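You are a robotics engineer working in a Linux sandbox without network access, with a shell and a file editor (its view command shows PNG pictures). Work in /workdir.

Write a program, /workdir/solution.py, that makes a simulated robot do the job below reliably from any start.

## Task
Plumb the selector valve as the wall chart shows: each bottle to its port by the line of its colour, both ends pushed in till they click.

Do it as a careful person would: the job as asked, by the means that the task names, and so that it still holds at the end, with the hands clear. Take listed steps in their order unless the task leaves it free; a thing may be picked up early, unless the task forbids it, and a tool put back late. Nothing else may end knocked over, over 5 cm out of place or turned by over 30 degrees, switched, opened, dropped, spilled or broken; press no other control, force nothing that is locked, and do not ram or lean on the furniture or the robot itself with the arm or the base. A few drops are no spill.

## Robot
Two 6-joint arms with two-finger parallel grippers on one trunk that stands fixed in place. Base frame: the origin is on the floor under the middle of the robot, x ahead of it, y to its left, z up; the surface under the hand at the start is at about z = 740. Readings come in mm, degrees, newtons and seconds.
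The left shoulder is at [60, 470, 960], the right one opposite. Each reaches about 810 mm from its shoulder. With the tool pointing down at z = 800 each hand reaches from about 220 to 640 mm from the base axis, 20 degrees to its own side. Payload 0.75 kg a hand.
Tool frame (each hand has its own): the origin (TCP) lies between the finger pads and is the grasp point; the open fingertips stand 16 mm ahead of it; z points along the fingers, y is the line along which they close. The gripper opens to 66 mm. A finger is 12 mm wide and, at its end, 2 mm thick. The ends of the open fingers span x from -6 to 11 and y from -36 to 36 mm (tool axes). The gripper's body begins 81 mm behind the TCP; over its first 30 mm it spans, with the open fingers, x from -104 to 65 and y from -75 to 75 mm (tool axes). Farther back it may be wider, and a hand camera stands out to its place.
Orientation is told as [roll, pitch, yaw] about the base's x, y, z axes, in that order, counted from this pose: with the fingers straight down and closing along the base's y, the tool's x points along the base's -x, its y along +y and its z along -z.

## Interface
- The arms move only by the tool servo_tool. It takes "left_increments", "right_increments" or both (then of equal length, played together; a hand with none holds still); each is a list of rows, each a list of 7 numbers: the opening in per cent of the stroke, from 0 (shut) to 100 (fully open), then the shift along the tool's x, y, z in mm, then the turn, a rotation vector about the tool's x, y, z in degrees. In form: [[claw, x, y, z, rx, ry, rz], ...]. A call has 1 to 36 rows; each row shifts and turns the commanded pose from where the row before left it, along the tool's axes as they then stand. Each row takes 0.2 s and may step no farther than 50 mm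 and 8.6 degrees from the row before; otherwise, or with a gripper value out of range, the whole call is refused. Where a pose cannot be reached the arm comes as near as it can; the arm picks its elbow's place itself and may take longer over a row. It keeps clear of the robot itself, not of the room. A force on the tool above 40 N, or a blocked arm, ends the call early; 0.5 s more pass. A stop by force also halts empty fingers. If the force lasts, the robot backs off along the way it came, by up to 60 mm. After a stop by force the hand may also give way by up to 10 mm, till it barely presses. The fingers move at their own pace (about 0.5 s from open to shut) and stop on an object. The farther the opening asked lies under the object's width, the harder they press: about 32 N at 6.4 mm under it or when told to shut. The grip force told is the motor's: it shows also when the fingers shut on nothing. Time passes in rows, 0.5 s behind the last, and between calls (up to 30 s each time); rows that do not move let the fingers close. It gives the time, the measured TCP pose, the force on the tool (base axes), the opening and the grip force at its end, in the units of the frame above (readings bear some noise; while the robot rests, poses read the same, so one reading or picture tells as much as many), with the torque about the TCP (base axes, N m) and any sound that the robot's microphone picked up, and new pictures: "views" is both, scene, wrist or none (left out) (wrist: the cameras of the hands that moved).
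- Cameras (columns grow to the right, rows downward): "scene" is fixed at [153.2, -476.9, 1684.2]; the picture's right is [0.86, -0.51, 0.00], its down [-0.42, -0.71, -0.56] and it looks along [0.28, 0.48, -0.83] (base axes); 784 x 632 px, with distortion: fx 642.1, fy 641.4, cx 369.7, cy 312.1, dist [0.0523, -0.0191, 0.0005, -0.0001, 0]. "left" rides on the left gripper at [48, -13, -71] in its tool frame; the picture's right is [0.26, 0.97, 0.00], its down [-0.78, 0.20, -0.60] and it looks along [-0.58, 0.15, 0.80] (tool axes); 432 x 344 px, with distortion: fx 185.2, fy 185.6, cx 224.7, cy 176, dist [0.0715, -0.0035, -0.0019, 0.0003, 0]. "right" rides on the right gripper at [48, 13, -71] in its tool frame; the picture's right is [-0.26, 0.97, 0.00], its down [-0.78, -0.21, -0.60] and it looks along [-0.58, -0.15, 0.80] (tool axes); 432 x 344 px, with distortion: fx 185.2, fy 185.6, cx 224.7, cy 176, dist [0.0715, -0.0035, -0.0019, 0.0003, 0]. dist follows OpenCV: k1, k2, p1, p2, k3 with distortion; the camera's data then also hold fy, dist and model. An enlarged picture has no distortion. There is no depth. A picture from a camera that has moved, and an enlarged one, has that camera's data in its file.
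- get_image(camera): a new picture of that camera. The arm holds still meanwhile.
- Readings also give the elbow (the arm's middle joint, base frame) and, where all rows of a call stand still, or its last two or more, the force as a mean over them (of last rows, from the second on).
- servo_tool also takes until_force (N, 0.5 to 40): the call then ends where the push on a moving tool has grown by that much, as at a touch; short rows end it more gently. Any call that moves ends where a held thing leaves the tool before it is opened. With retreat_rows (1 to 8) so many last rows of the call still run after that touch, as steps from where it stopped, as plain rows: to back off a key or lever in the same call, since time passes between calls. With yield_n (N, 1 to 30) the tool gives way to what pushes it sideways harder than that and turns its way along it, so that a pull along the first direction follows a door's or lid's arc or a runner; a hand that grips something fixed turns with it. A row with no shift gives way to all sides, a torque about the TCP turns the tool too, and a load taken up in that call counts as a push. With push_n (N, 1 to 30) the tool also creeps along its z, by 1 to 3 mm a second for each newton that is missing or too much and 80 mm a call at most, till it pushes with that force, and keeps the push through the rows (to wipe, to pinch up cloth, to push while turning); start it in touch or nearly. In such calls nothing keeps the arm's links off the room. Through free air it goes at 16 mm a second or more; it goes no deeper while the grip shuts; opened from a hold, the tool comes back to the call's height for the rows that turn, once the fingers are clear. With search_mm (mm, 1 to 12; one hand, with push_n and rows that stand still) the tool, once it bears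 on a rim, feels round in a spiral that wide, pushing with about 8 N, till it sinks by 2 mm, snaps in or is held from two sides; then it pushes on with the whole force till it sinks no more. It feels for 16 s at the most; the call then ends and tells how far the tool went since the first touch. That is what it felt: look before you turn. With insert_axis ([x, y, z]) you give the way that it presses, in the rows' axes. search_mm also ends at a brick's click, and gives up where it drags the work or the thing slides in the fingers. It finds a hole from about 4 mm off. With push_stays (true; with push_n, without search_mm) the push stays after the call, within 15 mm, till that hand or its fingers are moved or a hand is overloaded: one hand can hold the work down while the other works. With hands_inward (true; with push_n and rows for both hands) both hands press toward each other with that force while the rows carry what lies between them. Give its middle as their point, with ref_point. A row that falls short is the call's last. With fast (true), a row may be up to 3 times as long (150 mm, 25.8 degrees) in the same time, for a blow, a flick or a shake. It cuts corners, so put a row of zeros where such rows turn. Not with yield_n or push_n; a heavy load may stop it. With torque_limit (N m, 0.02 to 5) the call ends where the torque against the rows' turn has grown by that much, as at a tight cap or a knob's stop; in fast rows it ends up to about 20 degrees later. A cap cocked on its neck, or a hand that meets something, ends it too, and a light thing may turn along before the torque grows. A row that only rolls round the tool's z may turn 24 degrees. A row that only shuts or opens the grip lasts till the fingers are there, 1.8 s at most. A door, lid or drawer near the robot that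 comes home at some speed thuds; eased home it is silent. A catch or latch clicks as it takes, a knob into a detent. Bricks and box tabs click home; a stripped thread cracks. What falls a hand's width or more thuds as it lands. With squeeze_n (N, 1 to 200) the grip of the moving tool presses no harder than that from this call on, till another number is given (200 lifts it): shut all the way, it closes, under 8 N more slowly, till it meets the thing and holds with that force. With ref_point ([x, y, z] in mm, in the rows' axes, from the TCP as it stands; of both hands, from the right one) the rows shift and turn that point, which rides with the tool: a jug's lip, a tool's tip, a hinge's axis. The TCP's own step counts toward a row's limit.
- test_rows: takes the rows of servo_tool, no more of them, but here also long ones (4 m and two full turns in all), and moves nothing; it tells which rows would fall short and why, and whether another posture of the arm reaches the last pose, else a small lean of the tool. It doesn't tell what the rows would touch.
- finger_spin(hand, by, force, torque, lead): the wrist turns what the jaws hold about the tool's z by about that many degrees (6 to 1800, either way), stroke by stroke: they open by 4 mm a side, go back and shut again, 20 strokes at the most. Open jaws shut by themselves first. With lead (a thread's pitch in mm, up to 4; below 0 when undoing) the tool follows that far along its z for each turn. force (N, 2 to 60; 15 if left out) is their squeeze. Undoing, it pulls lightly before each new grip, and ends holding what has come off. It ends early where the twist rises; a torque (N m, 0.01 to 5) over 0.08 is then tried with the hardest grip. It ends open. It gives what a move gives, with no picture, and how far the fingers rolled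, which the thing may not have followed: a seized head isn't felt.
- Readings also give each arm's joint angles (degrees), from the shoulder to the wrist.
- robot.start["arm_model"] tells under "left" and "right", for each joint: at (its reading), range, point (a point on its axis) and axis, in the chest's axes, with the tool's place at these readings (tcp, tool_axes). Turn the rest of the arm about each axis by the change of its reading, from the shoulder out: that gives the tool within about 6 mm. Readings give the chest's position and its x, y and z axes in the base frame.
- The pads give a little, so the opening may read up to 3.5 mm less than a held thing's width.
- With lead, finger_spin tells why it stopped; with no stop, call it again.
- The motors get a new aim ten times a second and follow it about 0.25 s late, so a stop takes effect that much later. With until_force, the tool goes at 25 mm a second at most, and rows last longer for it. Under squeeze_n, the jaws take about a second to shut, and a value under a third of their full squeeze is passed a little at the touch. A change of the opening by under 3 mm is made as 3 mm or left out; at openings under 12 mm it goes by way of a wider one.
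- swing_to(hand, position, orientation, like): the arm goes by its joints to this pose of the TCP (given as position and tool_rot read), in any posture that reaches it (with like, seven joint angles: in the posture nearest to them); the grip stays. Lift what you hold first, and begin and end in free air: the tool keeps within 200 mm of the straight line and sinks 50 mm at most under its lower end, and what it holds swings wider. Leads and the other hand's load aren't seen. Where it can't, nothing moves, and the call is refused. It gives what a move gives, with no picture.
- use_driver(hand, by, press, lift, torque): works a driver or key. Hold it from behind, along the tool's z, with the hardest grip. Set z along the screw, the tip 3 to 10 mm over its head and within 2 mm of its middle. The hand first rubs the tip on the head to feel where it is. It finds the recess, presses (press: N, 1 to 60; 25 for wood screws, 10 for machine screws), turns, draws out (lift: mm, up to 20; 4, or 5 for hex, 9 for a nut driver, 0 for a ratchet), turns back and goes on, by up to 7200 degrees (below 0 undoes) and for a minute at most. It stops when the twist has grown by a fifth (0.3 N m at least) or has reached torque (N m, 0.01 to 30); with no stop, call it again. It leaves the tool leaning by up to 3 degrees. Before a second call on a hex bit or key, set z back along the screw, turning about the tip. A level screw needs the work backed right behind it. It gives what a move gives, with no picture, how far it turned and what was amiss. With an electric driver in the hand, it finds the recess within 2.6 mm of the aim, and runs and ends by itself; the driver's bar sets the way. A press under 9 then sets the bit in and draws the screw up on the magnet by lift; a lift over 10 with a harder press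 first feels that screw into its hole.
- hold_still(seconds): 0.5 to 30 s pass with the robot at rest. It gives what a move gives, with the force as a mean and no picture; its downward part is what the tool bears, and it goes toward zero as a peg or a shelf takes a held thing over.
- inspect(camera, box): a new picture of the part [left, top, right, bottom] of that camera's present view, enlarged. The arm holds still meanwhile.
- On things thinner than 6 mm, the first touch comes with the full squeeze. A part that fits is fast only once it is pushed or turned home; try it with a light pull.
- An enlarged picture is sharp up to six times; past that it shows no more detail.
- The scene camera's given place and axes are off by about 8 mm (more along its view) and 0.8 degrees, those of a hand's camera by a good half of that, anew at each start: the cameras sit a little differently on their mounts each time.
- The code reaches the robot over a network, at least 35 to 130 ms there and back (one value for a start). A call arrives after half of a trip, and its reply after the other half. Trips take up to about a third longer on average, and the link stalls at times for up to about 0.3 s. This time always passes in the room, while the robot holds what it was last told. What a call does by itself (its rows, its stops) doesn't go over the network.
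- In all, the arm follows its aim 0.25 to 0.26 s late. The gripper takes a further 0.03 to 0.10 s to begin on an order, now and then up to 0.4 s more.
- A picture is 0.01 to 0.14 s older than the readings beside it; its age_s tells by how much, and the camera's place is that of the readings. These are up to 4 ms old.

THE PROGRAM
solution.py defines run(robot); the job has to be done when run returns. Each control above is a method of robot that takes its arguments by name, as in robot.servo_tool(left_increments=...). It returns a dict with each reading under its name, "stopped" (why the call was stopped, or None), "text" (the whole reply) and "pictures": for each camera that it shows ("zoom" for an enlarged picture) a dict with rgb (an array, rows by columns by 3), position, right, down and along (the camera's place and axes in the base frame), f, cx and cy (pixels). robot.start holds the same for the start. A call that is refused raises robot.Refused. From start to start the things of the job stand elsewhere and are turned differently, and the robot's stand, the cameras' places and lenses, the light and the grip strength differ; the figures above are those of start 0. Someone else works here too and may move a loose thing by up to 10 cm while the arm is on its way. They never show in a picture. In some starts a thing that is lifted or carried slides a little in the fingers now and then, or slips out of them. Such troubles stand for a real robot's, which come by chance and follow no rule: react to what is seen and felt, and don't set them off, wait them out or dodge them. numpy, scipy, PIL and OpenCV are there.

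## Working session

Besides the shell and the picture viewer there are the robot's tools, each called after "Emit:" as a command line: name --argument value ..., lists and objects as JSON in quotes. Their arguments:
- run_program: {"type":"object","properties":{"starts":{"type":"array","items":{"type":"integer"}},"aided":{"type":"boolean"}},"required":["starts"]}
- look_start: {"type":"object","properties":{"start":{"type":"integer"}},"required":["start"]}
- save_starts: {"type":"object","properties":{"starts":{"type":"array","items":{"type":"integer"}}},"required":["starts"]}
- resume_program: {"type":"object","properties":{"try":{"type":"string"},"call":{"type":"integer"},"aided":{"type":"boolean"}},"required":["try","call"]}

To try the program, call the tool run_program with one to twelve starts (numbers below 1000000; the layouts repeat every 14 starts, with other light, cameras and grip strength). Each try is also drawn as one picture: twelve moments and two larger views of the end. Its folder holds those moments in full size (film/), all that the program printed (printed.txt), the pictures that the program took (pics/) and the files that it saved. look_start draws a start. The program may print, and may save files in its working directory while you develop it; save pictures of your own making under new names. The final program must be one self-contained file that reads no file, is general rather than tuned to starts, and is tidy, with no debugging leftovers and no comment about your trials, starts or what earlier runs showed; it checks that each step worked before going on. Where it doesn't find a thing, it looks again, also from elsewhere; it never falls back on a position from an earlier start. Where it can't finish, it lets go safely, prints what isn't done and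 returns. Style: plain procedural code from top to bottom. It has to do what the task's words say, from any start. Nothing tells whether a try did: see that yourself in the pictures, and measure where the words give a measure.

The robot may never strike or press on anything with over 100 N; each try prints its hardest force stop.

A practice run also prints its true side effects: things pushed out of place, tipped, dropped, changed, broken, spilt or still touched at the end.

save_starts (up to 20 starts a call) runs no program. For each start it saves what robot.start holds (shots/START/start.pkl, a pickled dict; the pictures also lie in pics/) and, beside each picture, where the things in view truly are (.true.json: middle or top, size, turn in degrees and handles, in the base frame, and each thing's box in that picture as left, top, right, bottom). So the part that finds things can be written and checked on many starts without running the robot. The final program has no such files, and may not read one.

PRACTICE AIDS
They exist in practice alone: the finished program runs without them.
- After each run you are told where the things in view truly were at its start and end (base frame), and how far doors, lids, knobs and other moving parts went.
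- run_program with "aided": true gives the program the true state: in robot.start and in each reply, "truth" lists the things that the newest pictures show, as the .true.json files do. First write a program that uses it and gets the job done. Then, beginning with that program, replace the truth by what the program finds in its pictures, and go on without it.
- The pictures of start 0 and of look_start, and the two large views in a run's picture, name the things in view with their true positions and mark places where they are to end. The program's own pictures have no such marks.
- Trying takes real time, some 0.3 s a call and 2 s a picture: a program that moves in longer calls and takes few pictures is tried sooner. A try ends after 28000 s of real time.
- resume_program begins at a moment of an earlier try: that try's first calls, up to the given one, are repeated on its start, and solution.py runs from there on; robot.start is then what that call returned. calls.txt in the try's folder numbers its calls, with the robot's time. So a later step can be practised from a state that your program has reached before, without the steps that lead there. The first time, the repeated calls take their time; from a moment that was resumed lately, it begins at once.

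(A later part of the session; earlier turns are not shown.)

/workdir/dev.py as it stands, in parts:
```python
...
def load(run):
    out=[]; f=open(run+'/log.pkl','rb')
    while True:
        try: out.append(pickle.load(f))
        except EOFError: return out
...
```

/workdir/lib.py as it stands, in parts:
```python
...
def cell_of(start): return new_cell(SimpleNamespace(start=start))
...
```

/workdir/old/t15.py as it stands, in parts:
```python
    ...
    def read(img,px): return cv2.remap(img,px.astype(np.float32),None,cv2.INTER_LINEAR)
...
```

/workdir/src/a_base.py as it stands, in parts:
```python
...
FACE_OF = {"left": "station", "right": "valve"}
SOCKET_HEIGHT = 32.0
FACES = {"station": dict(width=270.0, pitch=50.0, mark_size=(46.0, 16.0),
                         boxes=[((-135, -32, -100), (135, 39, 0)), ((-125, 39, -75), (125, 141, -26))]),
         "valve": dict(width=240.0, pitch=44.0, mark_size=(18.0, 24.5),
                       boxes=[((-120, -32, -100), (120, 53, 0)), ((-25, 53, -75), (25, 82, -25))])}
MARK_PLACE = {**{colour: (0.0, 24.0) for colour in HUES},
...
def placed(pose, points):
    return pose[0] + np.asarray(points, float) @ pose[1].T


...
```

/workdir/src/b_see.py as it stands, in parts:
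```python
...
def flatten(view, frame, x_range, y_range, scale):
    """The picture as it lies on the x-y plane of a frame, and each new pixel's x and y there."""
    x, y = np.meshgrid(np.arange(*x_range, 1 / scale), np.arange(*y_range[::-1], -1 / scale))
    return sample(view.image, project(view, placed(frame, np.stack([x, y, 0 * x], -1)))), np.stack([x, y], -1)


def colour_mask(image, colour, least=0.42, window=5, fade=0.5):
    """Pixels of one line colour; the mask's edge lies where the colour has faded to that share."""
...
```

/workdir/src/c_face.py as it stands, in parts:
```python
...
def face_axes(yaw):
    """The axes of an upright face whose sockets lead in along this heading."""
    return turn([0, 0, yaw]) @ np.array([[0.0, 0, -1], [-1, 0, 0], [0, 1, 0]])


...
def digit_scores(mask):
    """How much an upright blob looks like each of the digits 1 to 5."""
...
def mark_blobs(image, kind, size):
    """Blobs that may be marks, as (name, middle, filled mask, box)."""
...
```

```bash
cd /workdir && cat src/e_survey.py src/f_job.py exp.py lib.py dev.py
```

```text
# ---------------------------------------------------------------- getting to know the workplace

def rest_pose(hand):
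    return np.array([280.0, 260.0 * SIDE[hand], 940.0]), tool_axes(45.0 * SIDE[hand], 0.0)


def find_fingertips(cell, hand):
    """Learn where a hand's camera truly sits from the fingertips that it sees against the table."""
    arm = cell.arms[hand]
    for x, y, yaw in ((300, 150, 0), (330, 220, 30), (270, 120, -20), (340, 260, 0), (360, 130, 20)):
        move(cell, {hand: (np.array([x, y * SIDE[hand], 960.0]), tool_axes(yaw * SIDE[hand], 0.0))})
        corners = placed(tool_pose(arm), [TIP - [0, arm.gap / 2, 0], TIP + [0, arm.gap / 2, 0]])
        shift = fingertip_shift(zoom(cell, hand, corners, 18), arm.gap)
        if shift is not None:
            arm.camera_shift = arm.camera_shift + shift
            return
    raise Trouble(f"the {hand} hand's camera does not show its fingertips")


def sight_face(cell, hand, names, guess, near=False, around=None):
    """Look at a hand's face, or at the part of it round one socket; gives its pose and the sighting, or None."""
    kind = FACE_OF[hand]
    half = FACES[kind]["width"] / 2
    span = (-half, half) if around is None else np.clip(socket_place(kind, around)[0] + np.array([-125, 125]), -half, half)
    view = zoom(cell, hand, placed(guess, list(product(span, (-8, 42), [0]))), 5 if near else 22)
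    fit = fit_face(view, kind, names, guess, near)
    view.image = None
    return fit and (fit[0], (view, *fit[1:]))


def search_face(cell, hand):
    """Find the station or the valve from afar, and the order of its marks."""
    kind = FACE_OF[hand]
    for x, y, z, yaw in ((340, 150, 950, 0), (340, 220, 930, 0), (330, 80, 930, 0), (290, 150, 960, 15), (370, 150, 960, -15)):
        move(cell, {hand: (np.array([x, y * SIDE[hand], z], float), tool_axes(yaw * SIDE[hand], 35.0))})
        ahead = [[x_ahead, y_ahead * SIDE[hand], TABLE + 50] for x_ahead in (430, 570) for y_ahead in (y - 150, y + 150)]
        for look in (lambda: snap(cell, hand), lambda: zoom(cell, hand, np.array(ahead, float))):
            for names, guess in face_guesses(look(), kind, cell.names.get(hand))[:3]:
                found = sight_face(cell, hand, names, guess)
                if found:
                    cell.names[hand] = names
                    return found
    raise Trouble(f"the {kind} is not to be seen")


def survey(cell, hand):
    """Look at a hand's face from several sides, to learn both its pose and the errors of that arm."""
    arm = cell.arms[hand]
    for _ in range(3):
        face, sighting = search_face(cell, hand)
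        arm.sightings = [sighting]
        cell.faces[hand], misfit = calibrate(arm, face)
        for right, up, out, yaw, tilt, lean in ((0, 70, 130, 0, 20, 10), (-90, 75, 85, -10, 28, 0), (-80, 120, 75, 10, 32, 25),
                                                (90, 120, 120, -10, 18, 0), (90, 75, 85, 10, 28, 25), (0, 90, 70, 0, 35, -5)):
            face = cell.faces[hand]
            pose = placed(face, [right, up, out]), tool_axes(heading(-face[1][:, 2]) + yaw, tilt, -lean * SIDE[hand])
            if ease(cell, hand, pose) < 12:
                continue
            travel(cell, hand, pose)
            found = sight_face(cell, hand, cell.names[hand], face)
            if found:
                arm.sightings.append(found[1])
                cell.faces[hand], misfit = calibrate(arm, face)
        if len(arm.sightings) >= 4 and misfit < 1.6:
            return
    raise Trouble(f"the views of the {FACE_OF[hand]} do not agree")

# ---------------------------------------------------------------- picking a plug up

LYING_SPREAD = np.array([8, 4, 4, 2, 3, 3, 7.0])
HELD_SPREAD = np.array([2, 2.5, 0.7, 2.5, 2, 12, 1.5])


def lying_level(cell, hand):
    return cell.faces[hand][0][2] - SOCKET_HEIGHT + PLUG_RADIUS


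def grip_pose(plug, style, up=0.0):
    """Where the tool takes a lying plug, or waits so many mm above that; style is (tilt, lean, skew)."""
    tilt, lean, skew = style
    yaw = heading(plug[1][:, 0])
    axes = tool_axes(yaw + skew, tilt, lean)
    tip = [-6.0 - 0.4 * max(up - 12, 0), 0.0, up - 5.5 + 13 * abs(np.sin(np.radians(lean)))]
    return plug[0] + turn([0, 0, yaw]) @ tip - axes @ TIP, axes


def grip_style(cell, hand, plug):
    """The plainest way to take a plug that leaves the arm enough room, and how much room that is."""
    def room(style):
        return min(ease(cell, hand, grip_pose(plug, style, up)) for up in (0, 55))

    styles = sorted(product((25, 35, 45), (0, -10, 10, -18, 18), (0, -10, 10, -18, 18)),
                    key=lambda style: 0.5 * style[0] + abs(style[1]) + 0.7 * abs(style[2]))
    for needed in (10, 6, 3):
        for style in styles:
            if room(style) > needed:
                return style
    return None


def refit(cell, hand, colour, plug, spread):
    view = zoom(cell, hand, placed(plug, PLUG_BOX), 2 + 1.5 * spread[1])
    return (*best_fit(view, colour, [plug, plug], spread), view)


# ---------------------------------------------------------------- pushing a plug in

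def socket_pose(arm, face, index, lean, out, up=0.0, right=0.0):
    """Where the tool holds its plug square to a face, with the pin's end so far out from, above and beside a socket."""
    spot = placed(face, socket_place(FACE_OF[arm.hand], index) + [right, up, PIN_END + out])
    return chain((spot, turn([0, 0, heading(-face[1][:, 2])]) @ turn([lean, 0, 0])), inverse(arm.held))


def socket_lean(cell, hand, index):
    """How far the hand leans sideways to work at a socket with the most ease."""
    def merit(lean):
        poses = [socket_pose(cell.arms[hand], cell.faces[hand], index, lean, out, up) for out, up in ((-10, 0), (30, 70))]
        return min(25.0, *(ease(cell, hand, pose) for pose in poses)) - 0.2 * abs(lean)

    return max((-SIDE[hand] * lean for lean in range(-10, 36, 5)), key=merit)
from lib import *
STIFFNESS=np.array([2.4,2.8,3.0,1.7,1.7,0.5])
def press(cell,hand,pose,force,rows=2):
    arm=cell.arms[hand]; wanted=solve(arm,pose,arm.angles+arm.errors[:6]); J=forward(arm,wanted)[1]; wanted=wanted-arm.errors[:6]
    down,up=play_at(arm,wanted); share=np.clip((wanted-arm.angles)/[0.04,0.04,0.06,0.1,0.1,0.2],-1,1)
    cmd=forward(arm,wanted+(up+down)/2+share*(up-down)/2+np.degrees(force@J[:3])/1000/STIFFNESS)[0]
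    return drive(cell,{hand:between(arm.aim,cmd,rows)+[cmd]})
def aim_by_hole(cell,h,face,i,L):
    kind=FACE_OF[h]; s=placed(face,socket_place(kind,i)); v=zoom(cell,h,[s],15)
    image,grid=flatten(v,(s,face[1]),(-12,12),(-12,12),4.0); f=find_sockets(image,grid,kind,4.0); L('  sockets',[(round(float(q),2),p) for q,p in f])
    if not f: return face
    d=face[1][:,:2]@f[0][1]; ray=unit(s+d-v.pose[0])
    return face[0]+d-ray*(d@ray),face[1]
import glob, pickle, os, time, json
for _f in sorted(glob.glob('/workdir/src/*.py')): exec(compile(open(_f).read(),_f,'exec'))
from dev import Rec, load, pics_of, rgb, logto
np.set_printoptions(suppress=True,linewidth=200,precision=2)
def cell_of(start): return new_cell(SimpleNamespace(start=start))
def draw_plug(im,view,plug,col=(255,255,255)):
    P,T,N1,N2=PLUG_EDGES; eye=(view.pose[0]-plug[0])@plug[1]
    seen=np.maximum(((eye-P)*N1).sum(1),((eye-P)*N2).sum(1))>0
    for p in project(view,placed(plug,P[seen])): cv2.circle(im,tuple(int(x) for x in np.clip(np.round(p*16),-1e6,1e6)),12,col,-1,cv2.LINE_AA,4)
    a,b=np.round(project(view,placed(plug,[[13,0,0],[23,0,0]]))).astype(int); cv2.line(im,tuple(map(int,a)),tuple(map(int,b)),(0,255,255),1)
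def bgr(view): return np.clip(view.image,0,255).astype(np.uint8)[:,:,::-1].copy()
def start_of(run):
    s=load(run)[0][2]
    for i,cam,p,r in pics_of(run):
        if i==0: s['pictures'][cam]=rgb(p)
    return s
def checkpoint(cell,name,**extra):
    d={k:v for k,v in vars(cell).items() if k!='robot'}
    st=dict(cell.robot.start)
    pickle.dump((d,st,extra,cell.robot.n),open(f'ck_{name}_{cell.robot.n}.pkl','wb'))
def restore(robot,path):
    d,st,extra,n=pickle.load(open(path,'rb')); now=robot.start; robot.start=st
    return SimpleNamespace(robot=robot,**d),extra
def brief(text):
    keep=[l for l in text.splitlines() if not l.startswith(('left_','right_','chest','time_s')) and 'joints allow' not in l]
    return ' | '.join(keep)
def truth(k):
    T={}
    for cam in ('scene','left','right'):
        for x in json.load(open(f'/workdir/shots/{k}/pics/000_{cam}.true.json'))['things']: T[(x['name'],tuple(x['centre']))]=x
    return list(T.values())
def faces_of(T):
    F={}
    for x in T:
        for kind,n in (('station','bottle station'),('valve','selector valve')):
            if x['name']==n:
                yaw=(x['yaw']+90+90)%180-90; A=face_axes(yaw); F[kind]=(np.array([*x['centre'][:2],772])+50*A[:,2],A)
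    return F
import numpy as np, cv2, os, sys, pickle, time
from scipy.spatial.transform import Rotation as Rot
R0 = np.diag([-1.0, 1.0, -1.0])
def rpy(a): return Rot.from_euler('xyz', a, degrees=True).as_matrix() @ R0
def pose(r, h): return np.array(r[h+'_position']), rpy(r[h+'_tool_rot'])
def rows_to(p0,Ra,p1,Rb,claw,step=25,ang=6):
    rv = Rot.from_matrix(Ra.T@Rb).as_rotvec(degrees=True)
    n = int(max(1,np.ceil(np.linalg.norm(p1-p0)/step),np.ceil(np.linalg.norm(rv)/ang)))
    rows=[]; R=Ra
    for i in range(n):
        rows.append([claw,*(R.T@(p1-p0)/n),*(rv/n)])
        R=R@Rot.from_rotvec(rv/n,degrees=True).as_matrix()
    return [[float(x) for x in r] for r in rows]
class Rec:
    """records every call and reply"""
    def __init__(s,robot):
        s._r=robot; s.start=robot.start; s.Refused=robot.Refused; s.n=0
        s.f=open('log.pkl','wb'); s._put('start',{},robot.start)
    def _put(s,name,kw,r):
        r2=dict(r); r2['pictures']={c:{k:v for k,v in p.items() if k!='rgb'} for c,p in r.get('pictures',{}).items()}
        pickle.dump((name,kw,r2),s.f); s.f.flush()
    def __getattr__(s,name):
        f=getattr(s._r,name)
        def g(**kw):
            r=f(**kw); s.n+=1; s._put(name,kw,r); return r
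        return g
def load(run):
    out=[]; f=open(run+'/log.pkl','rb')
    while True:
        try: out.append(pickle.load(f))
        except EOFError: return out
def getpic(run,log,i,cam=None):
    ps=log[i][2]['pictures']; cam=cam or list(ps)[0]
    p=dict(ps[cam]); p['rgb']=cv2.imread(f'{run}/pics/{i:03d}_{cam}.png')[:,:,::-1].copy(); return p
import glob
def pics_of(run):
    """all pictures of a run in order: list of (call index, camera, picture dict, reply)"""
    log=load(run); files=sorted(glob.glob(run+'/pics/*.png')); out=[]
    groups={}
    for f in files: groups.setdefault(os.path.basename(f)[:3],[]).append(f)
    keys=sorted(groups); k=0
    for i,(name,kw,r) in enumerate(log):
        if 'left_position' in r: last=r
        if not r['pictures']: continue
        for cam,p in r['pictures'].items():
            p=dict(p); p['file']=f'{run}/pics/{keys[k]}_{cam}.png'
            out.append((i,cam,p,last))
        k+=1
    return out
def rgb(p):
    p['rgb']=cv2.imread(p['file'])[:,:,::-1].copy(); return p
def logto(path='out.txt'):
    f=open(path,'w')
    def L(*a): print(*a,file=f,flush=True)
    return L
```

```bash
cd /workdir && cat runs/015_start0/solution.py; echo ------------; cat runs/017_start0/solution.py; echo -----------; cat runs/020_start0/solution.py
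```

```text
import sys; sys.path.insert(0,'/workdir')
from lib import *
def run(robot):
    robot=Rec(robot); L=logto(); cell=new_cell(robot); cell.names['right']=[1,2,3,4,5]
    for h in HANDS: swing_to(cell,h,rest_pose(h))
    for h in HANDS:
        a=cell.arms[h]
        find_fingertips(cell,h); L(robot.n,h,a.camera_shift)
        survey(cell,h); L(robot.n,h,len(a.sightings),a.errors,cell.faces[h][0],heading(-cell.faces[h][1][:,2]),a.play)
        travel(cell,h,rest_pose(h))
    checkpoint(cell,'surveyed')
    found={}; colour='blue'; IDX=dict(left=3,right=4)
    def Settle(h,goal,w):
        a=cell.arms[h]; out=[]
        for _ in range(6):
            d,an=miss(tool_pose(a),goal)
            if d<w and an<0.5+0.5*w: break
            move(cell,{h:goal},15); out.append((tool_pose(a)[0]-goal[0]).round(1))
        L(robot.n,'  settle',*out,a.force)
    for h in HANDS:
        a=cell.arms[h]
        travel(cell,h,(np.array([330,200*SIDE[h],900.]),tool_axes(80*SIDE[h],-5)))
        v=snap(cell,h); g=plug_guesses(v,colour,lying_level(cell,h)-10)
        found[h,colour],q,_=refit(cell,h,colour,g[0],LYING_SPREAD*[2,1.5,1.5,2,1,1,2])
    for h in HANDS:
        a=cell.arms[h]; plug=found[h,colour]; style=grip_style(cell,h,plug); L(h,'style',style)
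        a.claw=50
        travel(cell,h,grip_pose(plug,style,55))
        for up in (12,0):
            plug,q,v=refit(cell,h,colour,plug,LYING_SPREAD); L(robot.n,' plug',plug[0],turn_vector(plug[1]@turn([0,0,-heading(plug[1][:,0])])),round(q,2),'level',lying_level(cell,h))
            if up==0: a.claw=36
            Settle(h,grip_pose(plug,style,up),2 if up else 0.8)
        plug,q,v=refit(cell,h,colour,plug,LYING_SPREAD*0.5); L(robot.n,' plug',plug[0],round(q,2),chain(inverse(v.tool),plug)[0])
        r=set_claw(cell,h,0); L(a.gap,r[h+'_grasp_force'])
        rel=chain(inverse(v.tool),plug); a.held=(rel[0]*[1,0,1],turn([0,style[0]-180,0]))
    move(cell,{h:(tool_pose(cell.arms[h])[0]+[0,-25*SIDE[h],60],tool_pose(cell.arms[h])[1]) for h in HANDS},12)
    lean=dict(left=-15,right=0)
    move(cell,{h:socket_pose(cell.arms[h],cell.faces[h],IDX[h],lean[h],70,70) for h in HANDS},15)
    h='left'; a=cell.arms[h]; face=cell.faces[h]; i=IDX[h]
    def hand_check():
        plug,q,v=refit(cell,h,colour,chain(tool_pose(a),a.held),HELD_SPREAD); a.held=chain(inverse(v.tool),plug); L(robot.n,'held',a.held[0],turn_vector(a.held[1]),round(q,2),a.gap)
    hand_check()
    for out,up in ((30,70),(14,35),(14,0)):
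        goal=socket_pose(a,face,i,lean[h],out,up); Settle(h,goal,3 if up else 2)
        f=sight_face(cell,h,cell.names[h],face,True,i)
        if f: L(robot.n,'face moved',chain(inverse(face),f[0])[0],turn_vector(face[1].T@f[0][1]),len(f[1][1])); face=f[0]
        else: L('no face')
    s=placed(face,socket_place('station',i)); v=zoom(cell,h,[s],15)
    image,grid=flatten(v,(s,face[1]),(-15,15),(-15,15),3.0); L('  sockets',[(round(float(q),2),p) for q,p in find_sockets(image,grid,'station',3.0)])
    checkpoint(cell,'pre',face=face,lean=lean)
    def show(r):
        rel=chain(inverse((s,face[1])),chain(tool_pose(a),a.held)); L(robot.n,'pin at',rel[0]-[0,0,PIN_END],a.force@face[1],'lag',lag_of(a),r['stopped'],brief(r['text']))
    for out in (10,7,5,3,2,1,0,-2,-4): show(move(cell,{h:socket_pose(a,face,i,lean[h],out)},4))
    v=zoom(cell,h,[s],15)
    for k in range(14):
        r=drive(cell,{h:[(a.aim[0]-2*face[1][:,2],a.aim[1])]*3}); show(r)
        if r['stopped'] or a.force@face[1][:,2]>32 or 'click' in r['text']: break
    v=zoom(cell,h,[s],15); hand_check(); snap(cell,'scene')
    checkpoint(cell,'in',face=face,lean=lean)
------------
import sys; sys.path.insert(0,'/workdir')
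from exp import *
def run(robot):
    robot=Rec(robot); L=logto(); cell,ex=restore(robot,'/workdir/runs/015_start0/ck_pre_74.pkl'); colour='blue'; face=ex['face']; lean=ex['lean']
    h='left'; a=cell.arms[h]; i=3
    def hand_check():
        plug,q,v=refit(cell,h,colour,chain(tool_pose(a),a.held),HELD_SPREAD); a.held=chain(inverse(v.tool),plug); L(robot.n,'held',a.held[0],turn_vector(a.held[1]),round(q,2),a.gap)
    hand_check()
    def pin():
        return chain(inverse(face),chain(chain(tool_pose(a),a.held),(np.array([PIN_END,0,0]),np.eye(3))))[0]-socket_place('station',i)
    def show(r,*x): L(robot.n,*x,'pin at',pin(),'F',a.force@face[1],'lag',lag_of(a),r['stopped'],brief(r['text']))
    face=aim_by_hole(cell,h,face,i,L)
    for out in (10,6): show(move(cell,{h:socket_pose(a,face,i,lean[h],out)},4))
    face=aim_by_hole(cell,h,face,i,L)
    show(move(cell,{h:socket_pose(a,face,i,lean[h],3)},4))
    bias=np.zeros(2); F=0
    for k in range(22):
        p=pin(); 
        if p[2]>-2: bias-=0.4*p[:2]*(k>0); F=0 if p[2]>1.5 else min(F+2,5); side=bias
        else: F+=2; side=p[:2]
        r=press(cell,h,socket_pose(a,face,i,lean[h],p[2]-1.5,side[1],side[0]),-F*face[1][:,2]); show(r,F,bias)
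        if r['stopped'] or F>=26 or 'click' in r['text']: break
    L(r['text'])
    s=placed(face,socket_place('station',i)); v=zoom(cell,h,[s],15); hand_check(); L(pin()); snap(cell,'scene')
    checkpoint(cell,'in',face=face,lean=lean)
-----------
import sys; sys.path.insert(0,'/workdir')
from exp import *
def run(robot):
    robot=Rec(robot); L=logto(); cell,ex=restore(robot,'/workdir/runs/017_start0/ck_in_31.pkl'); colour='blue'; face=ex['face']; lean=ex['lean']
    h='left'; a=cell.arms[h]; i=3
    def hand_check():
        plug,q,v=refit(cell,h,colour,chain(tool_pose(a),a.held),HELD_SPREAD); a.held=chain(inverse(v.tool),plug); L(robot.n,'held',a.held[0],turn_vector(a.held[1]),round(q,2),a.gap)
    def pin():
        return chain(inverse(face),chain(chain(tool_pose(a),a.held),(np.array([PIN_END,0,0]),np.eye(3))))[0]-socket_place('station',i)
    def show(r,*x): L(robot.n,*x,'pin at',pin(),'F',a.force@face[1],'lag',lag_of(a),r['stopped'],brief(r['text']),r.get('heard'))
    s=placed(face,socket_place('station',i))
    for F in range(6,20):
        p=pin()
        r=press(cell,h,socket_pose(a,face,i,lean[h],p[2]-2,0,0),-F*face[1][:,2]); show(r,F)
        if r['stopped'] or 'click' in r['text']: break
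    p=pin(); r=press(cell,h,socket_pose(a,face,i,lean[h],p[2],p[1],p[0]),np.zeros(3),4); show(r,0)
    v=zoom(cell,h,[s],15); hand_check(); L(pin())
    for F in (2,4,5):
        r=press(cell,h,socket_pose(a,face,i,lean[h],p[2]+1,p[1],p[0]),F*face[1][:,2]); show(r,-F)
    r=press(cell,h,socket_pose(a,face,i,lean[h],p[2],p[1],p[0]),np.zeros(3),2); show(r,0)
    r=set_claw(cell,h,36); show(r); hand_check(); L(pin())
    P=tool_pose(a); r=move(cell,{h:(P[0]+[0,0,25]+5*face[1][:,2],P[1])},10); show(r)
    r=move(cell,{h:(P[0]+[0,0,70]+60*face[1][:,2],P[1])},15); show(r)
    a.claw=100; set_claw(cell,h,100); snap(cell,h)
    f=sight_face(cell,h,cell.names[h],face,True); 
    if f: face=f[0]; L(len(f[1][1]))
    G=(placed(face,socket_place('station',i)+[0,0,15]),turn([0,0,heading(-face[1][:,2])])@turn([lean[h],0,0]))
    plug,q,v=refit(cell,h,colour,G,np.array([2,2,2,2,10,3,3.])); L('seated',chain(inverse(G),plug)[0],turn_vector(G[1].T@plug[1]),q)
    snap(cell,'scene')
    checkpoint(cell,'in',face=face,lean=lean)
```

View /workdir/start0/pics/000_scene.png

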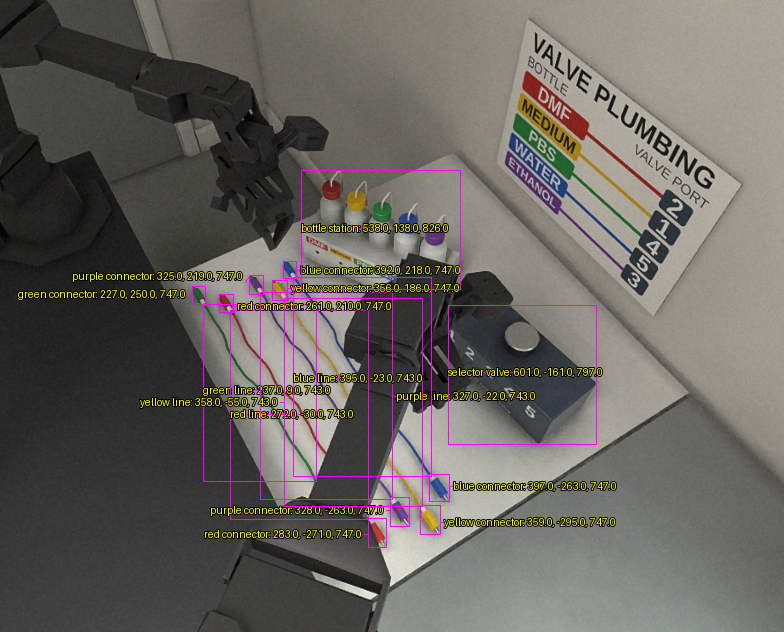

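```bash
cd /workdir && cat runs/015_start0/out.txt | cut -c1-220; echo; cat runs/020_start0/out.txt | cut -c1-220; cat shots/0/pics/000_scene.true.json | head -c 5000
```

```text
4 left [-0.67  7.04  2.4 ]
17 left 5 [-0.    0.1  -0.4   1.17 -2.98  3.96 -1.17  0.03 -0.18] [505.92 106.63 785.  ] 27.98329436823832 [[-0.1  -1.75 -0.84 -0.4  -0.12 -0.2 ]
 [ 0.17 -0.19  0.03  0.07  0.15  0.25]]
20 right [-7.19 -3.35  3.14]
35 right 6 [ 0.   -0.77 -1.58  2.8   1.23 -1.15  0.31 -1.01 -0.05] [ 556.55 -151.86  794.68] 9.117810577218455 [[-0.09 -1.84 -0.78 -0.29 -0.17 -0.21]
 [ 0.26 -0.21 -0.02  0.3   0.32  0.29]]
left style (25, 0, -10)
44  plug [405.73 212.1  750.1 ] [ 0.02 -0.65 -0.  ] 1.71 level 759.4952688715084
45   settle [ 0.6 -0.2 -0.2] [ 1.9 -2.   1.8]
46  plug [405.01 211.2  749.92] [-0.33 -1.2   0.  ] 1.73 level 759.4952688715084
52   settle [-0.8  0.7 -0.6] [ 1.5 -1.7  0.5] [ 1.6 -1.3  0.4] [0.2 0.3 1.4] [ 0.2 -0.8  1.5] [ 0.7 -0.9 -1.5] [-4.5  3.   1.9]
53  plug [404.74 210.59 749.66] 1.69 [ 1.03  1.75 11.66]
12.2 31.8
right style (25, 0, 0)
56  plug [ 400.65 -249.5   758.79] [ 0.84 -0.49 -0.  ] 1.77 level 769.1765426721536
57   settle [0.5 0.2 0.8] [0.2 0.8 2.2]
58  plug [ 400.89 -248.99  758.04] [ 0.7 -0.6 -0. ] 1.76 level 769.1765426721536
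62   settle [ 0.5 -0.5 -0.6] [1.2 2.6 2.1] [-0.   1.1 -0.6] [ 0.2 -0.4 -0.5] [ 1.7  1.9 -1.9]
63  plug [ 401.17 -248.22  757.88] 1.73 [ 2.84 -0.32 12.  ]
12.2 31.8
67 held [-1.33  0.06 11.23] [  -0.46 -158.79   -0.99] 1.72 12.2
68   settle [ 0.9 -0.5 -1.4] [-4.8  5.2  0.6]
69 face moved [-1.41 -0.96  1.32] [ 0.11  0.01 -0.14] 3
70   settle [ 0.2  0.7 -0.7] [ 0.2 -1.8  1.2]
no face
72   settle [-0.2  1.1 -1.5] [0.  0.1 1.5]
no face
  sockets [(0.97, array([ 0.54, -1.53]))]
75 pin at [-0.23 -1.07 10.62] [-6.31  1.49  1.63] lag [-0.26 -0.37 -0.79  0.07 -0.24 -0.51] None 
76 pin at [-1.09 -0.71  5.58] [-6.97  1.29  1.39] lag [-0.1  -0.3  -1.02  0.1   0.04 -0.03] None 
77 pin at [0.73 0.65 4.71] [-7.2   0.99  1.61] lag [-0.15 -0.31 -0.94  0.33  0.11 -0.13] None 
78 pin at [0.99 0.74 2.86] [-2.2  0.5  0.3] lag [-0.09 -0.5  -0.33 -0.11 -0.32 -0.05] None 
79 pin at [ 0.81 -0.33  2.42] [ 9.19 -2.28 -0.44] lag [-0.14 -3.05  0.35 -0.41 -0.24  0.04] None 
80 pin at [ 0.82 -0.21  2.41] [11.64 -3.77  0.07] lag [-0.25 -3.08  0.36 -0.53 -0.07  0.22] None 
81 pin at [0.49 0.35 2.12] [ 4.67 -7.09  1.7 ] lag [-0.46 -2.97 -0.12 -0.59 -0.21  0.58] None 
82 pin at [1.75 1.28 0.95] [-14.1    4.48   8.81] lag [-0.78 -0.46 -0.32 -0.66 -0.69 -0.16] None 
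83 pin at [1.93 0.21 0.93] [-3.32  7.81  8.76] lag [-1.31 -0.49  0.31 -0.5  -0.72 -0.71] None 
85 pin at [ 2.04 -0.06  0.98] [-4.02  7.41  8.16] lag [-1.5  -0.34 -0.06 -0.4  -0.46 -0.92] None 
86 pin at [ 2.06 -0.24  0.98] [-5.27  7.31  9.65] lag [-1.66 -0.24 -0.25 -0.52 -0.42 -0.77] None 
87 pin at [ 1.89 -0.54  0.88] [-7.56  7.8   9.91] lag [-1.81 -0.15 -0.46 -0.61 -0.4  -0.72] None 
88 pin at [ 2.04 -0.73  0.83] [-8.9   8.1  11.57] lag [-1.97 -0.07 -0.64 -0.68 -0.34 -0.78] None 
89 pin at [ 2.05 -0.91  0.83] [-10.41   7.8   12.92] lag [-2.13  0.04 -0.88 -0.75 -0.25 -0.85] None 
90 pin at [ 2.24 -0.9   0.69] [-14.35   7.    15.24] lag [-2.29  0.11 -0.99 -0.82 -0.28 -0.99] None 
91 pin at [ 2.19 -1.39 -2.71] [-14.14   6.59  13.77] lag [-2.15 -0.02 -0.83 -0.87 -0.33 -0.72] None 
92 pin at [ 2.34 -1.47 -2.75] [-14.46   7.89  13.94] lag [-2.32  0.1  -1.07 -0.9  -0.22 -1.01] None 
93 pin at [ 2.53 -1.86 -2.89] [-14.39   7.8   16.58] lag [-2.44  0.11 -1.1  -1.14 -0.29 -0.83] None 
94 pin at [ 2.64 -2.85 -3.07] [-17.17   7.69  16.69] lag [-2.61  0.13 -1.35 -1.05 -0.11 -1.02] None 
95 pin at [ 2.92 -3.56 -3.39] [-16.93   7.1   17.95] lag [-2.73  0.06 -1.29 -1.28 -0.22 -0.93] None 
96 pin at [ 3.4  -5.08 -3.47] [-17.3    8.5   18.43] lag [-2.91 -0.15 -1.15 -1.32 -0.33 -1.11] None 
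97 pin at [ 3.47 -5.36 -3.56] [-16.02   7.1   19.45] lag [-3.03 -0.05 -1.36 -1.52 -0.26 -1.07] None 
98 pin at [ 3.79 -6.26 -3.97] [-18.29   6.5   20.51] lag [-3.16 -0.15 -1.31 -1.6  -0.34 -1.09] None 
100 held [-1.13  0.36  9.23] [  -2.61 -170.88   -2.34] 1.69 12.2

1 6 pin at [ 0.55  0.85 -1.18] F [-8.87  1.6   9.44] lag [-1.73 -0.21 -0.97 -0.63  0.19 -0.37] None  None
2 7 pin at [ 0.7   0.82 -2.84] F [-8.03  2.6  11.47] lag [-1.77 -0.42 -0.57 -1.37 -0.06  0.02] None  None
3 8 pin at [ 0.64  0.86 -2.97] F [ 0.74  5.12 11.15] lag [-2.19 -0.3  -0.02 -1.2  -0.18 -0.34] None  None
4 9 pin at [ 1.    0.79 -3.28] F [-11.19   2.6   14.21] lag [-2.45 -0.45 -0.67 -1.21 -0.21 -0.14] None  None
5 10 pin at [ 0.72  0.67 -3.43] F [ 1.74  3.63 12.47] lag [-2.66 -1.38 -0.02 -1.28 -0.2  -0.1 ] None  None
6 11 pin at [ 0.81  0.76 -3.7 ] F [-2.42  5.72 14.11] lag [-2.91 -0.44 -0.49 -1.49 -0.19 -0.22] None  None
7 12 pin at [ 0.63  0.71 -7.83] F [ 3.05  4.73 11.7 ] lag [-2.75 -0.41 -0.13 -1.55  0.26  0.22] None heard: snap snap
8 13 pin at [ 0.94  0.62 -7.79] F [-9.26  2.51 17.61] lag [-3.37 -0.39 -1.03 -1.37  0.19  0.04] None  None
9 14 pin at [ 1.03  0.57 -7.84] F [-8.6   2.82 18.08] lag [-3.58 -0.46 -0.9  -2.    0.07  0.41] None  None
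10 15 pin at [ 1.02  0.55 -7.84] F [ 1.24  7.24 17.87] lag [-3.79 -0.44 -0.13 -2.19  0.01  0.4 ] None  None
11 16 pin at [ 1.11  0.54 -7.88] F [-6.24  4.83 22.16] lag [-4.04 -0.51 -0.38 -2.26  0.05  0.29] None  None
12 17 pin at [ 1.06  0.44 -7.79] F [ 0.53  8.84 19.19] lag [-4.29 -0.51 -0.1  -2.33 -0.05  0.16] None  None
13 18 pin at [ 1.54  0.21 -7.91] F [ 0.74  5.65 22.02] lag [-4.53 -0.56 -0.16 -2.3   0.18  0.17] None  None
14 19 pin at [ 1.51  0.21 -7.73] F [ 3.55  1.75 19.1 ] lag [-4.79 -1.04 -0.33 -2.41  0.3   0.35] None  None
15 0 pin at [ 0.65  0.49 -8.33] F [-8.21  0.99  2.66] lag [ 0.15 -0.16 -0.95 -0.16  0.18  0.17] None  None
17 held [-0.87  0.06 10.42] [  -0.79 -160.12   -1.09] 1.71 12.2
[ 0.27  1.4  -7.84]
18 -2 pin at [ 0.21  1.18 -8.07] F [-12.89   4.97   1.41] lag [ 0.52 -0.22 -0.44  0.01 -0.41  0.  ] None  None
19 -4 pin at [ 0.06  1.3  -8.1 ] F [-4.05  5.69 -1.59] lag [ 1.11 -0.18  0.34  0.34 -0.64 -0.23] None  None
20 -5 pin at [ 0.28  0.8  -8.04] F [-3.99  7.58 -4.05] lag [ 1.22 -0.16 -0.1   1.08 -0.37 -0.46] None  None
21 0 pin at [ 0.77  0.46 -7.59] F [-8.83  7.59  3.57] lag [-0.12 -0.22 -0.75  0.02 -0.36 -0.13] None  None
22 pin at [ 2.12  0.34 -8.06] F [-1.03  1.6   0.02] lag [-0.03 -0.24 -0.8  -0.13  0.19 -0.08] None  None
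23 held [-1.01  2.01 10.1 ] [  -1.27 -162.07    0.23] 1.73 24.2
[-0.24  0.89 -8.09]
24 pin at [-1.49 26.27 -4.1 ] F [-2.24 -2.8   0.4 ] lag [ 0.27 -2.92 -0.55 -0.19 -0.18  0.17] None  None
25 pin at [-0.02 70.64 51.84] F [ 9.7  -1.18 -1.41] lag [ 0.18 -3.    0.25 -0.18  0.08  0.04] None  None
4
seated [-0.07 -0.53  1.27] [ 0.9  -1.95  0.92] 1.7104170350801378
{"time_s": 0.0, "things": [{"name": "green line", "centre": [237.0, 9.0, 743.0], "corners": [[228.0, 229.0, 747.0], [247.0, -211.0, 747.0], [247.0, -211.0, 747.0], [228.0, 229.0, 747.0]], "top_z": 747.0, "box": [203, 304, 316, 481]}, {"name": "green connector", "centre": [227.0, 250.0, 747.0], "size": [13.0, 13.0, 46.0], "yaw": -2.0, "tilt": 90, "foot_top_z": [740.0, 753.0], "box": [192, 286, 205, 305]}, {"name": "red line", "centre": [272.0, -30.0, 743.0], "corners": [[262.0, 190.0, 747.0], [282.0, -250.0, 747.0], [282.0, -250.0, 747.0], [262.0, 190.0, 747.0]], "top_z": 747.0, "box": [230, 310, 368, 519]}, {"name": "red connector", "centre": [261.0, 210.0, 747.0], "size": [13.0, 13.0, 46.0], "yaw": -10.0, "tilt": 90, "foot_top_z": [740.0, 753.0], "box": [219, 294, 233, 312]}, {"name": "red connector", "centre": [283.0, -271.0, 747.0], "size": [13.0, 13.0, 46.0], "yaw": -3.0, "tilt": 90, "foot_top_z": [740.0, 753.0], "box": [368, 518, 386, 547]}, {"name": "purple line", "centre": [327.0, -22.0, 743.0], "corners": [[325.0, 198.0, 747.0], [328.0, -242.0, 747.0], [328.0, -242.0, 747.0], [325.0, 198.0, 747.0]], "top_z": 747.0, "box": [260, 292, 392, 499]}, {"name": "purple connector", "centre": [325.0, 219.0, 747.0], "size": [13.0, 13.0, 46.0], "yaw": -7.0, "tilt": 90, "foot_top_z": [740.0, 753.0], "box": [249, 275, 263, 294]}, {"name": "purple connector", "centre": [328.0, -263.0, 747.0], "size": [13.0, 13.0, 46.0], "yaw":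 -4.0, "tilt": 90, "foot_top_z": [740.0, 753.0], "box": [390, 497, 409, 526]}, {"name": "yellow line", "centre": [358.0, -55.0, 743.0], "corners": [[356.0, 165.0, 747.0], [359.0, -275.0, 747.0], [359.0, -275.0, 747.0], [356.0, 165.0, 747.0]], "top_z": 747.0, "box": [284, 298, 422, 506]}, {"name": "yellow connector", "centre": [356.0, 186.0, 747.0], "size": [13.0, 13.0, 46.0], "yaw": -7.0, "tilt": 90, "foot_top_z": [740.0, 753.0], "box": [272, 280, 287, 300]}, {"name": "yellow connector", "centre": [359.0, -295.0, 747.0], "size": [13.0, 13.0, 46.0], "yaw": -6.0, "tilt": 90, "foot_top_z": [740.0, 753.0], "box": [420, 505, 440, 534]}, {"name": "blue line", "centre": [395.0, -23.0, 743.0], "corners": [[392.0, 197.0, 747.0], [397.0, -243.0, 747.0], [397.0, -243.0, 747.0], [392.0, 197.0, 747.0]], "top_z": 747.0, "box": [293, 277, 431, 476]}, {"name": "blue connector", "centre": [392.0, 218.0, 747.0], "size": [13.0, 13.0, 46.0], "yaw": -5.0, "tilt": 90, "foot_top_z": [740.0, 753.0], "box": [283, 261, 296, 278]}, {"name": "blue connector", "centre": [397.0, -263.0, 747.0], "size": [13.0, 13.0, 46.0], "yaw": -6.0, "tilt": 90, "foot_top_z": [740.0, 753.0], "box": [429, 474, 449, 501]}, {"name": "bottle station", "centre": [538.0, 138.0, 826.0], "size": [270.0, 100.0, 173.0], "yaw": -62.0, "tilt": 0, "foot_top_z": [740.0, 913.0], "box": [301, 170, 460, 289]}, {"name": "selector valve", "centre": [601.0, -161.0, 797.0], "size": [240.0, 100.0, 114.0], "yaw": -83.0, "tilt": 0, "foot_top_z": [740.0, 854.0], "box": [448, 305, 596, 444]}]}
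```

```bash
cd /workdir && python3 - <<'E'
import re
p='src/a_base.py'; s=open(p).read()
s=s.replace("SOCKET_HEIGHT = 32.0","SOCKET_HEIGHT = 40.0")
s=s.replace("boxes=[((-135, -32, -100), (135, 39, 0)), ((-125, 39, -75), (125, 141, -26))]","boxes=[((-135, -40, -100), (135, 39, 0)), ((-125, 39, -75), (125, 135, -26))]")
s=s.replace("boxes=[((-120, -32, -100), (120, 53, 0)), ((-25, 53, -75), (25, 82, -25))]","boxes=[((-120, -40, -100), (120, 53, 0)), ((-25, 53, -75), (25, 76, -25))]")
open(p,'w').write(s)
p='lib.py'; s=open(p).read(); s=s.replace(",772])",",780])"); open(p,'w').write(s)
E
cat > u1.py <<'E'
from lib import *
ims=[]
for k in range(14):
    st=pickle.load(open(f'shots/{k}/start.pkl','rb')); cell=cell_of(st); v=cell.lenses['scene']
    im,grid=flatten(v,(np.array([750.,0,0]),face_axes(0)),(-450,450),(800,1400),0.5)
    ims.append(np.clip(im,0,255).astype(np.uint8)[:,:,::-1])
    if k==0: print(json.dumps(st['arm_model']['left']['range']), json.dumps(st['arm_model']['right']['range']))
ims+= [ims[0]*0]*2
cv2.imwrite('view/m.png',np.vstack([np.hstack(ims[i:i+4]) for i in range(0,16,4)]))
E
rm -f view/m.png; python3 u1.py
```

```text
[[-175.0, 175.0], [-104.0, 70.0], [0.0, 0.0], [2.0, 178.0], [-175.0, 175.0], [-105.0, 126.0], [-175.0, 175.0]] [[-175.0, 175.0], [-104.0, 70.0], [0.0, 0.0], [2.0, 178.0], [-175.0, 175.0], [-105.0, 126.0], [-175.0, 175.0]]
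```

View /workdir/view/m.png

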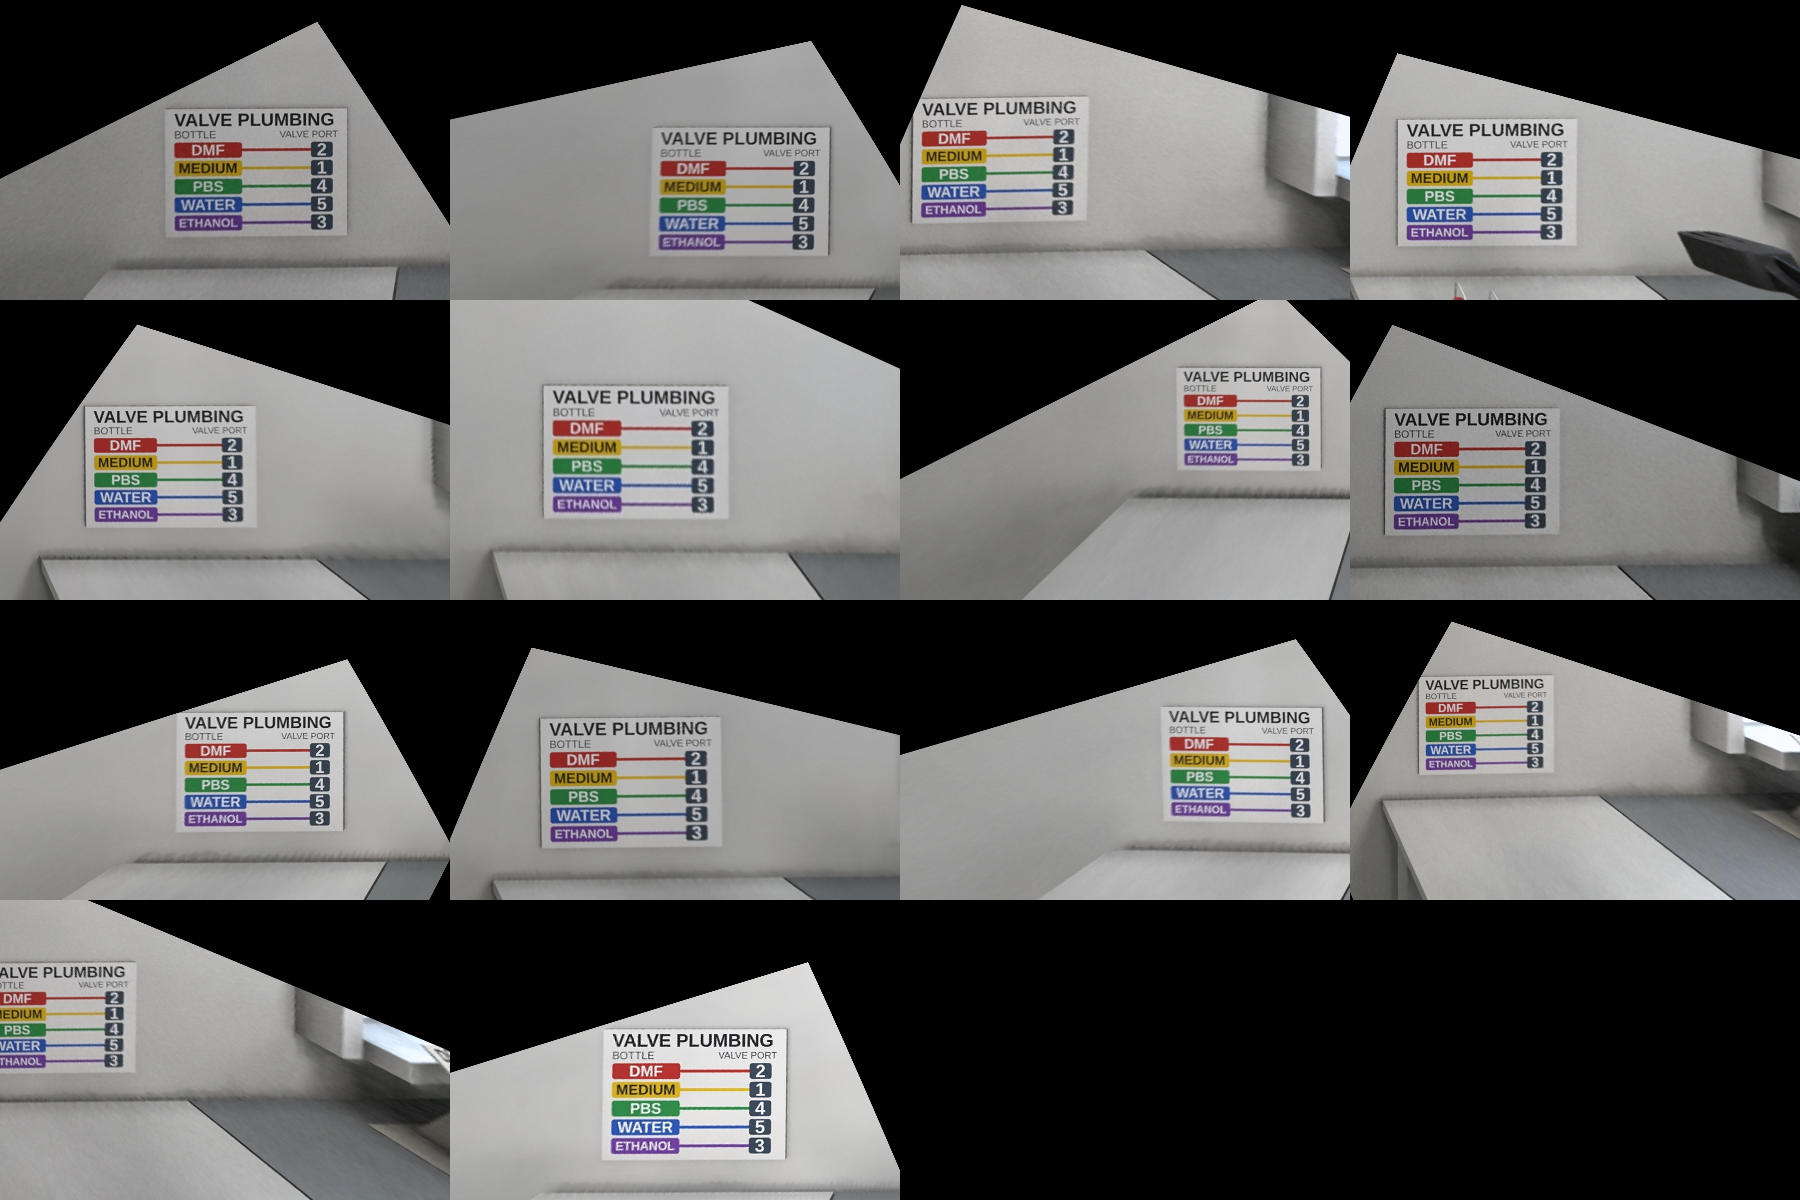

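```bash
cd /workdir && cat > src/c_wall.py <<'E'

# ---------------------------------------------------------------- the wall chart

def chart_badges(view):
    """The number badge at the right end of each coloured line of the chart, as colour: (digit scores, place)."""
    wall = np.array([750.0, 0.0, 0.0]), face_axes(0.0)
    image, grid = flatten(view, wall, (-750, 750), (TABLE + 60, 1500), 1.0)
    badges = {}
    for colour in HUES:
        mask = cv2.morphologyEx(colour_mask(image, colour, 0.2, 5, 0.4), cv2.MORPH_CLOSE, np.ones((3, 9)))
        count, labels, stats, _ = cv2.connectedComponentsWithStats(mask)
        for label in np.nonzero(stats[1:, 2] > 150)[0] + 1:
            left, _, width, _, _ = stats[label]
            right, reach = left + width, int(0.13 * width)
            row = int(np.nonzero(labels[:, right - 10:right] == label)[0].mean())
            patch = image[max(row - reach, 0):row + reach, right - reach:right + 2 * reach]
            for _, middle, blob, (_, height) in mark_blobs(patch, "valve", 0.04 * width):
                if abs(middle[1] - reach) < 0.3 * height and 0.06 < height / width < 0.13:
                    scores = digit_scores(blob)
                    if colour not in badges or scores.max() > badges[colour][0].max():
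                        badges[colour] = scores, placed(wall, [*grid[row, right - 1], 0.0])
    return badges


def chart_ports(badges):
    """The port of each colour, if the badges show five different numbers beyond doubt."""
    ports = {colour: int(scores.argmax()) + 1 for colour, (scores, _) in badges.items()
             if scores.max() > max(0.7, np.sort(scores)[-2] + 0.08)}
    return ports if len(set(ports.values())) == len(HUES) else None
E
cat > u1.py <<'E'
from lib import *
for k in range(14):
    st=pickle.load(open(f'shots/{k}/start.pkl','rb')); cell=cell_of(st); v=cell.lenses['scene']
    t=time.time(); b=chart_badges(v); print(k,round(time.time()-t,2),chart_ports(b),{c:np.sort(s[0])[-2:] for c,s in b.items()})
E
python3 u1.py
```

```text
0 0.34 {'red': 2, 'yellow': 1, 'green': 4, 'blue': 5, 'purple': 3} {'red': array([0.6 , 0.93], dtype=float32), 'yellow': array([0.52, 0.95], dtype=float32), 'green': array([0.18, 0.94], dtype=float32), 'blue': array([0.46, 0.86], dtype=float32), 'purple': array([0.65, 0.89], dtype=float32)}
1 0.23 {'red': 2, 'yellow': 1, 'green': 4, 'blue': 5, 'purple': 3} {'red': array([0.64, 0.93], dtype=float32), 'yellow': array([0.46, 0.92], dtype=float32), 'green': array([0.18, 0.95], dtype=float32), 'blue': array([0.53, 0.9 ], dtype=float32), 'purple': array([0.69, 0.95], dtype=float32)}
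2 0.24 {'red': 2, 'yellow': 1, 'green': 4, 'blue': 5, 'purple': 3} {'red': array([0.69, 0.95], dtype=float32), 'yellow': array([0.46, 0.91], dtype=float32), 'green': array([0.16, 0.89], dtype=float32), 'blue': array([0.49, 0.85], dtype=float32), 'purple': array([0.57, 0.86], dtype=float32)}
3 0.23 {'red': 2, 'yellow': 1, 'green': 4, 'blue': 5, 'purple': 3} {'red': array([0.66, 0.92], dtype=float32), 'yellow': array([0.46, 0.91], dtype=float32), 'green': array([0.16, 0.86], dtype=float32), 'blue': array([0.48, 0.85], dtype=float32), 'purple': array([0.67, 0.88], dtype=float32)}
4 0.24 {'red': 2, 'yellow': 1, 'green': 4, 'blue': 5, 'purple': 3} {'red': array([0.6 , 0.93], dtype=float32), 'yellow': array([0.48, 0.92], dtype=float32), 'green': array([0.21, 0.91], dtype=float32), 'blue': array([0.44, 0.84], dtype=float32), 'purple': array([0.58, 0.86], dtype=float32)}
5 0.22 None {'red': array([0.65, 0.91], dtype=float32), 'yellow': array([0.31, 0.81], dtype=float32), 'green': array([0.18, 0.9 ], dtype=float32), 'blue': array([0.03, 0.26], dtype=float32), 'purple': array([0.4 , 0.55], dtype=float32)}
6 0.31 None {'red': array([0.66, 0.9 ], dtype=float32), 'yellow': array([0.43, 0.91], dtype=float32), 'green': array([0.16, 0.92], dtype=float32), 'blue': array([0.27, 0.61], dtype=float32), 'purple': array([0.64, 0.9 ], dtype=float32)}
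7 0.21 {'red': 2, 'yellow': 1, 'green': 4, 'blue': 5, 'purple': 3} {'red': array([0.67, 0.95], dtype=float32), 'yellow': array([0.48, 0.95], dtype=float32), 'green': array([0.19, 0.89], dtype=float32), 'blue': array([0.47, 0.85], dtype=float32), 'purple': array([0.61, 0.91], dtype=float32)}
8 0.21 {'red': 2, 'yellow': 1, 'green': 4, 'blue': 5, 'purple': 3} {'red': array([0.66, 0.93], dtype=float32), 'yellow': array([0.45, 0.95], dtype=float32), 'green': array([0.15, 0.93], dtype=float32), 'blue': array([0.48, 0.87], dtype=float32), 'purple': array([0.63, 0.87], dtype=float32)}
9 0.2 {'red': 2, 'yellow': 1, 'green': 4, 'blue': 5, 'purple': 3} {'red': array([0.65, 0.93], dtype=float32), 'yellow': array([0.45, 0.92], dtype=float32), 'green': array([0.18, 0.86], dtype=float32), 'blue': array([0.55, 0.88], dtype=float32), 'purple': array([0.67, 0.9 ], dtype=float32)}
10 0.21 {'red': 2, 'yellow': 1, 'green': 4, 'blue': 5, 'purple': 3} {'red': array([0.65, 0.93], dtype=float32), 'yellow': array([0.41, 0.94], dtype=float32), 'green': array([0.18, 0.91], dtype=float32), 'blue': array([0.45, 0.77], dtype=float32), 'purple': array([0.6 , 0.87], dtype=float32)}
11 0.21 {'red': 2, 'yellow': 1, 'green': 4, 'blue': 5, 'purple': 3} {'red': array([0.64, 0.92], dtype=float32), 'yellow': array([0.48, 0.79], dtype=float32), 'green': array([0.21, 0.84], dtype=float32), 'blue': array([0.48, 0.77], dtype=float32), 'purple': array([0.58, 0.84], dtype=float32)}
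12 0.21 {'red': 2, 'yellow': 1, 'green': 4, 'blue': 5, 'purple': 3} {'red': array([0.63, 0.91], dtype=float32), 'yellow': array([0.51, 0.77], dtype=float32), 'green': array([0.21, 0.83], dtype=float32), 'blue': array([0.41, 0.82], dtype=float32), 'purple': array([0.57, 0.86], dtype=float32)}
13 0.28 {'red': 2, 'yellow': 1, 'green': 4, 'blue': 5, 'purple': 3} {'red': array([0.63, 0.93], dtype=float32), 'yellow': array([0.54, 0.92], dtype=float32), 'green': array([0.18, 0.94], dtype=float32), 'blue': array([0.46, 0.88], dtype=float32), 'purple': array([0.7 , 0.93], dtype=float32)}
```

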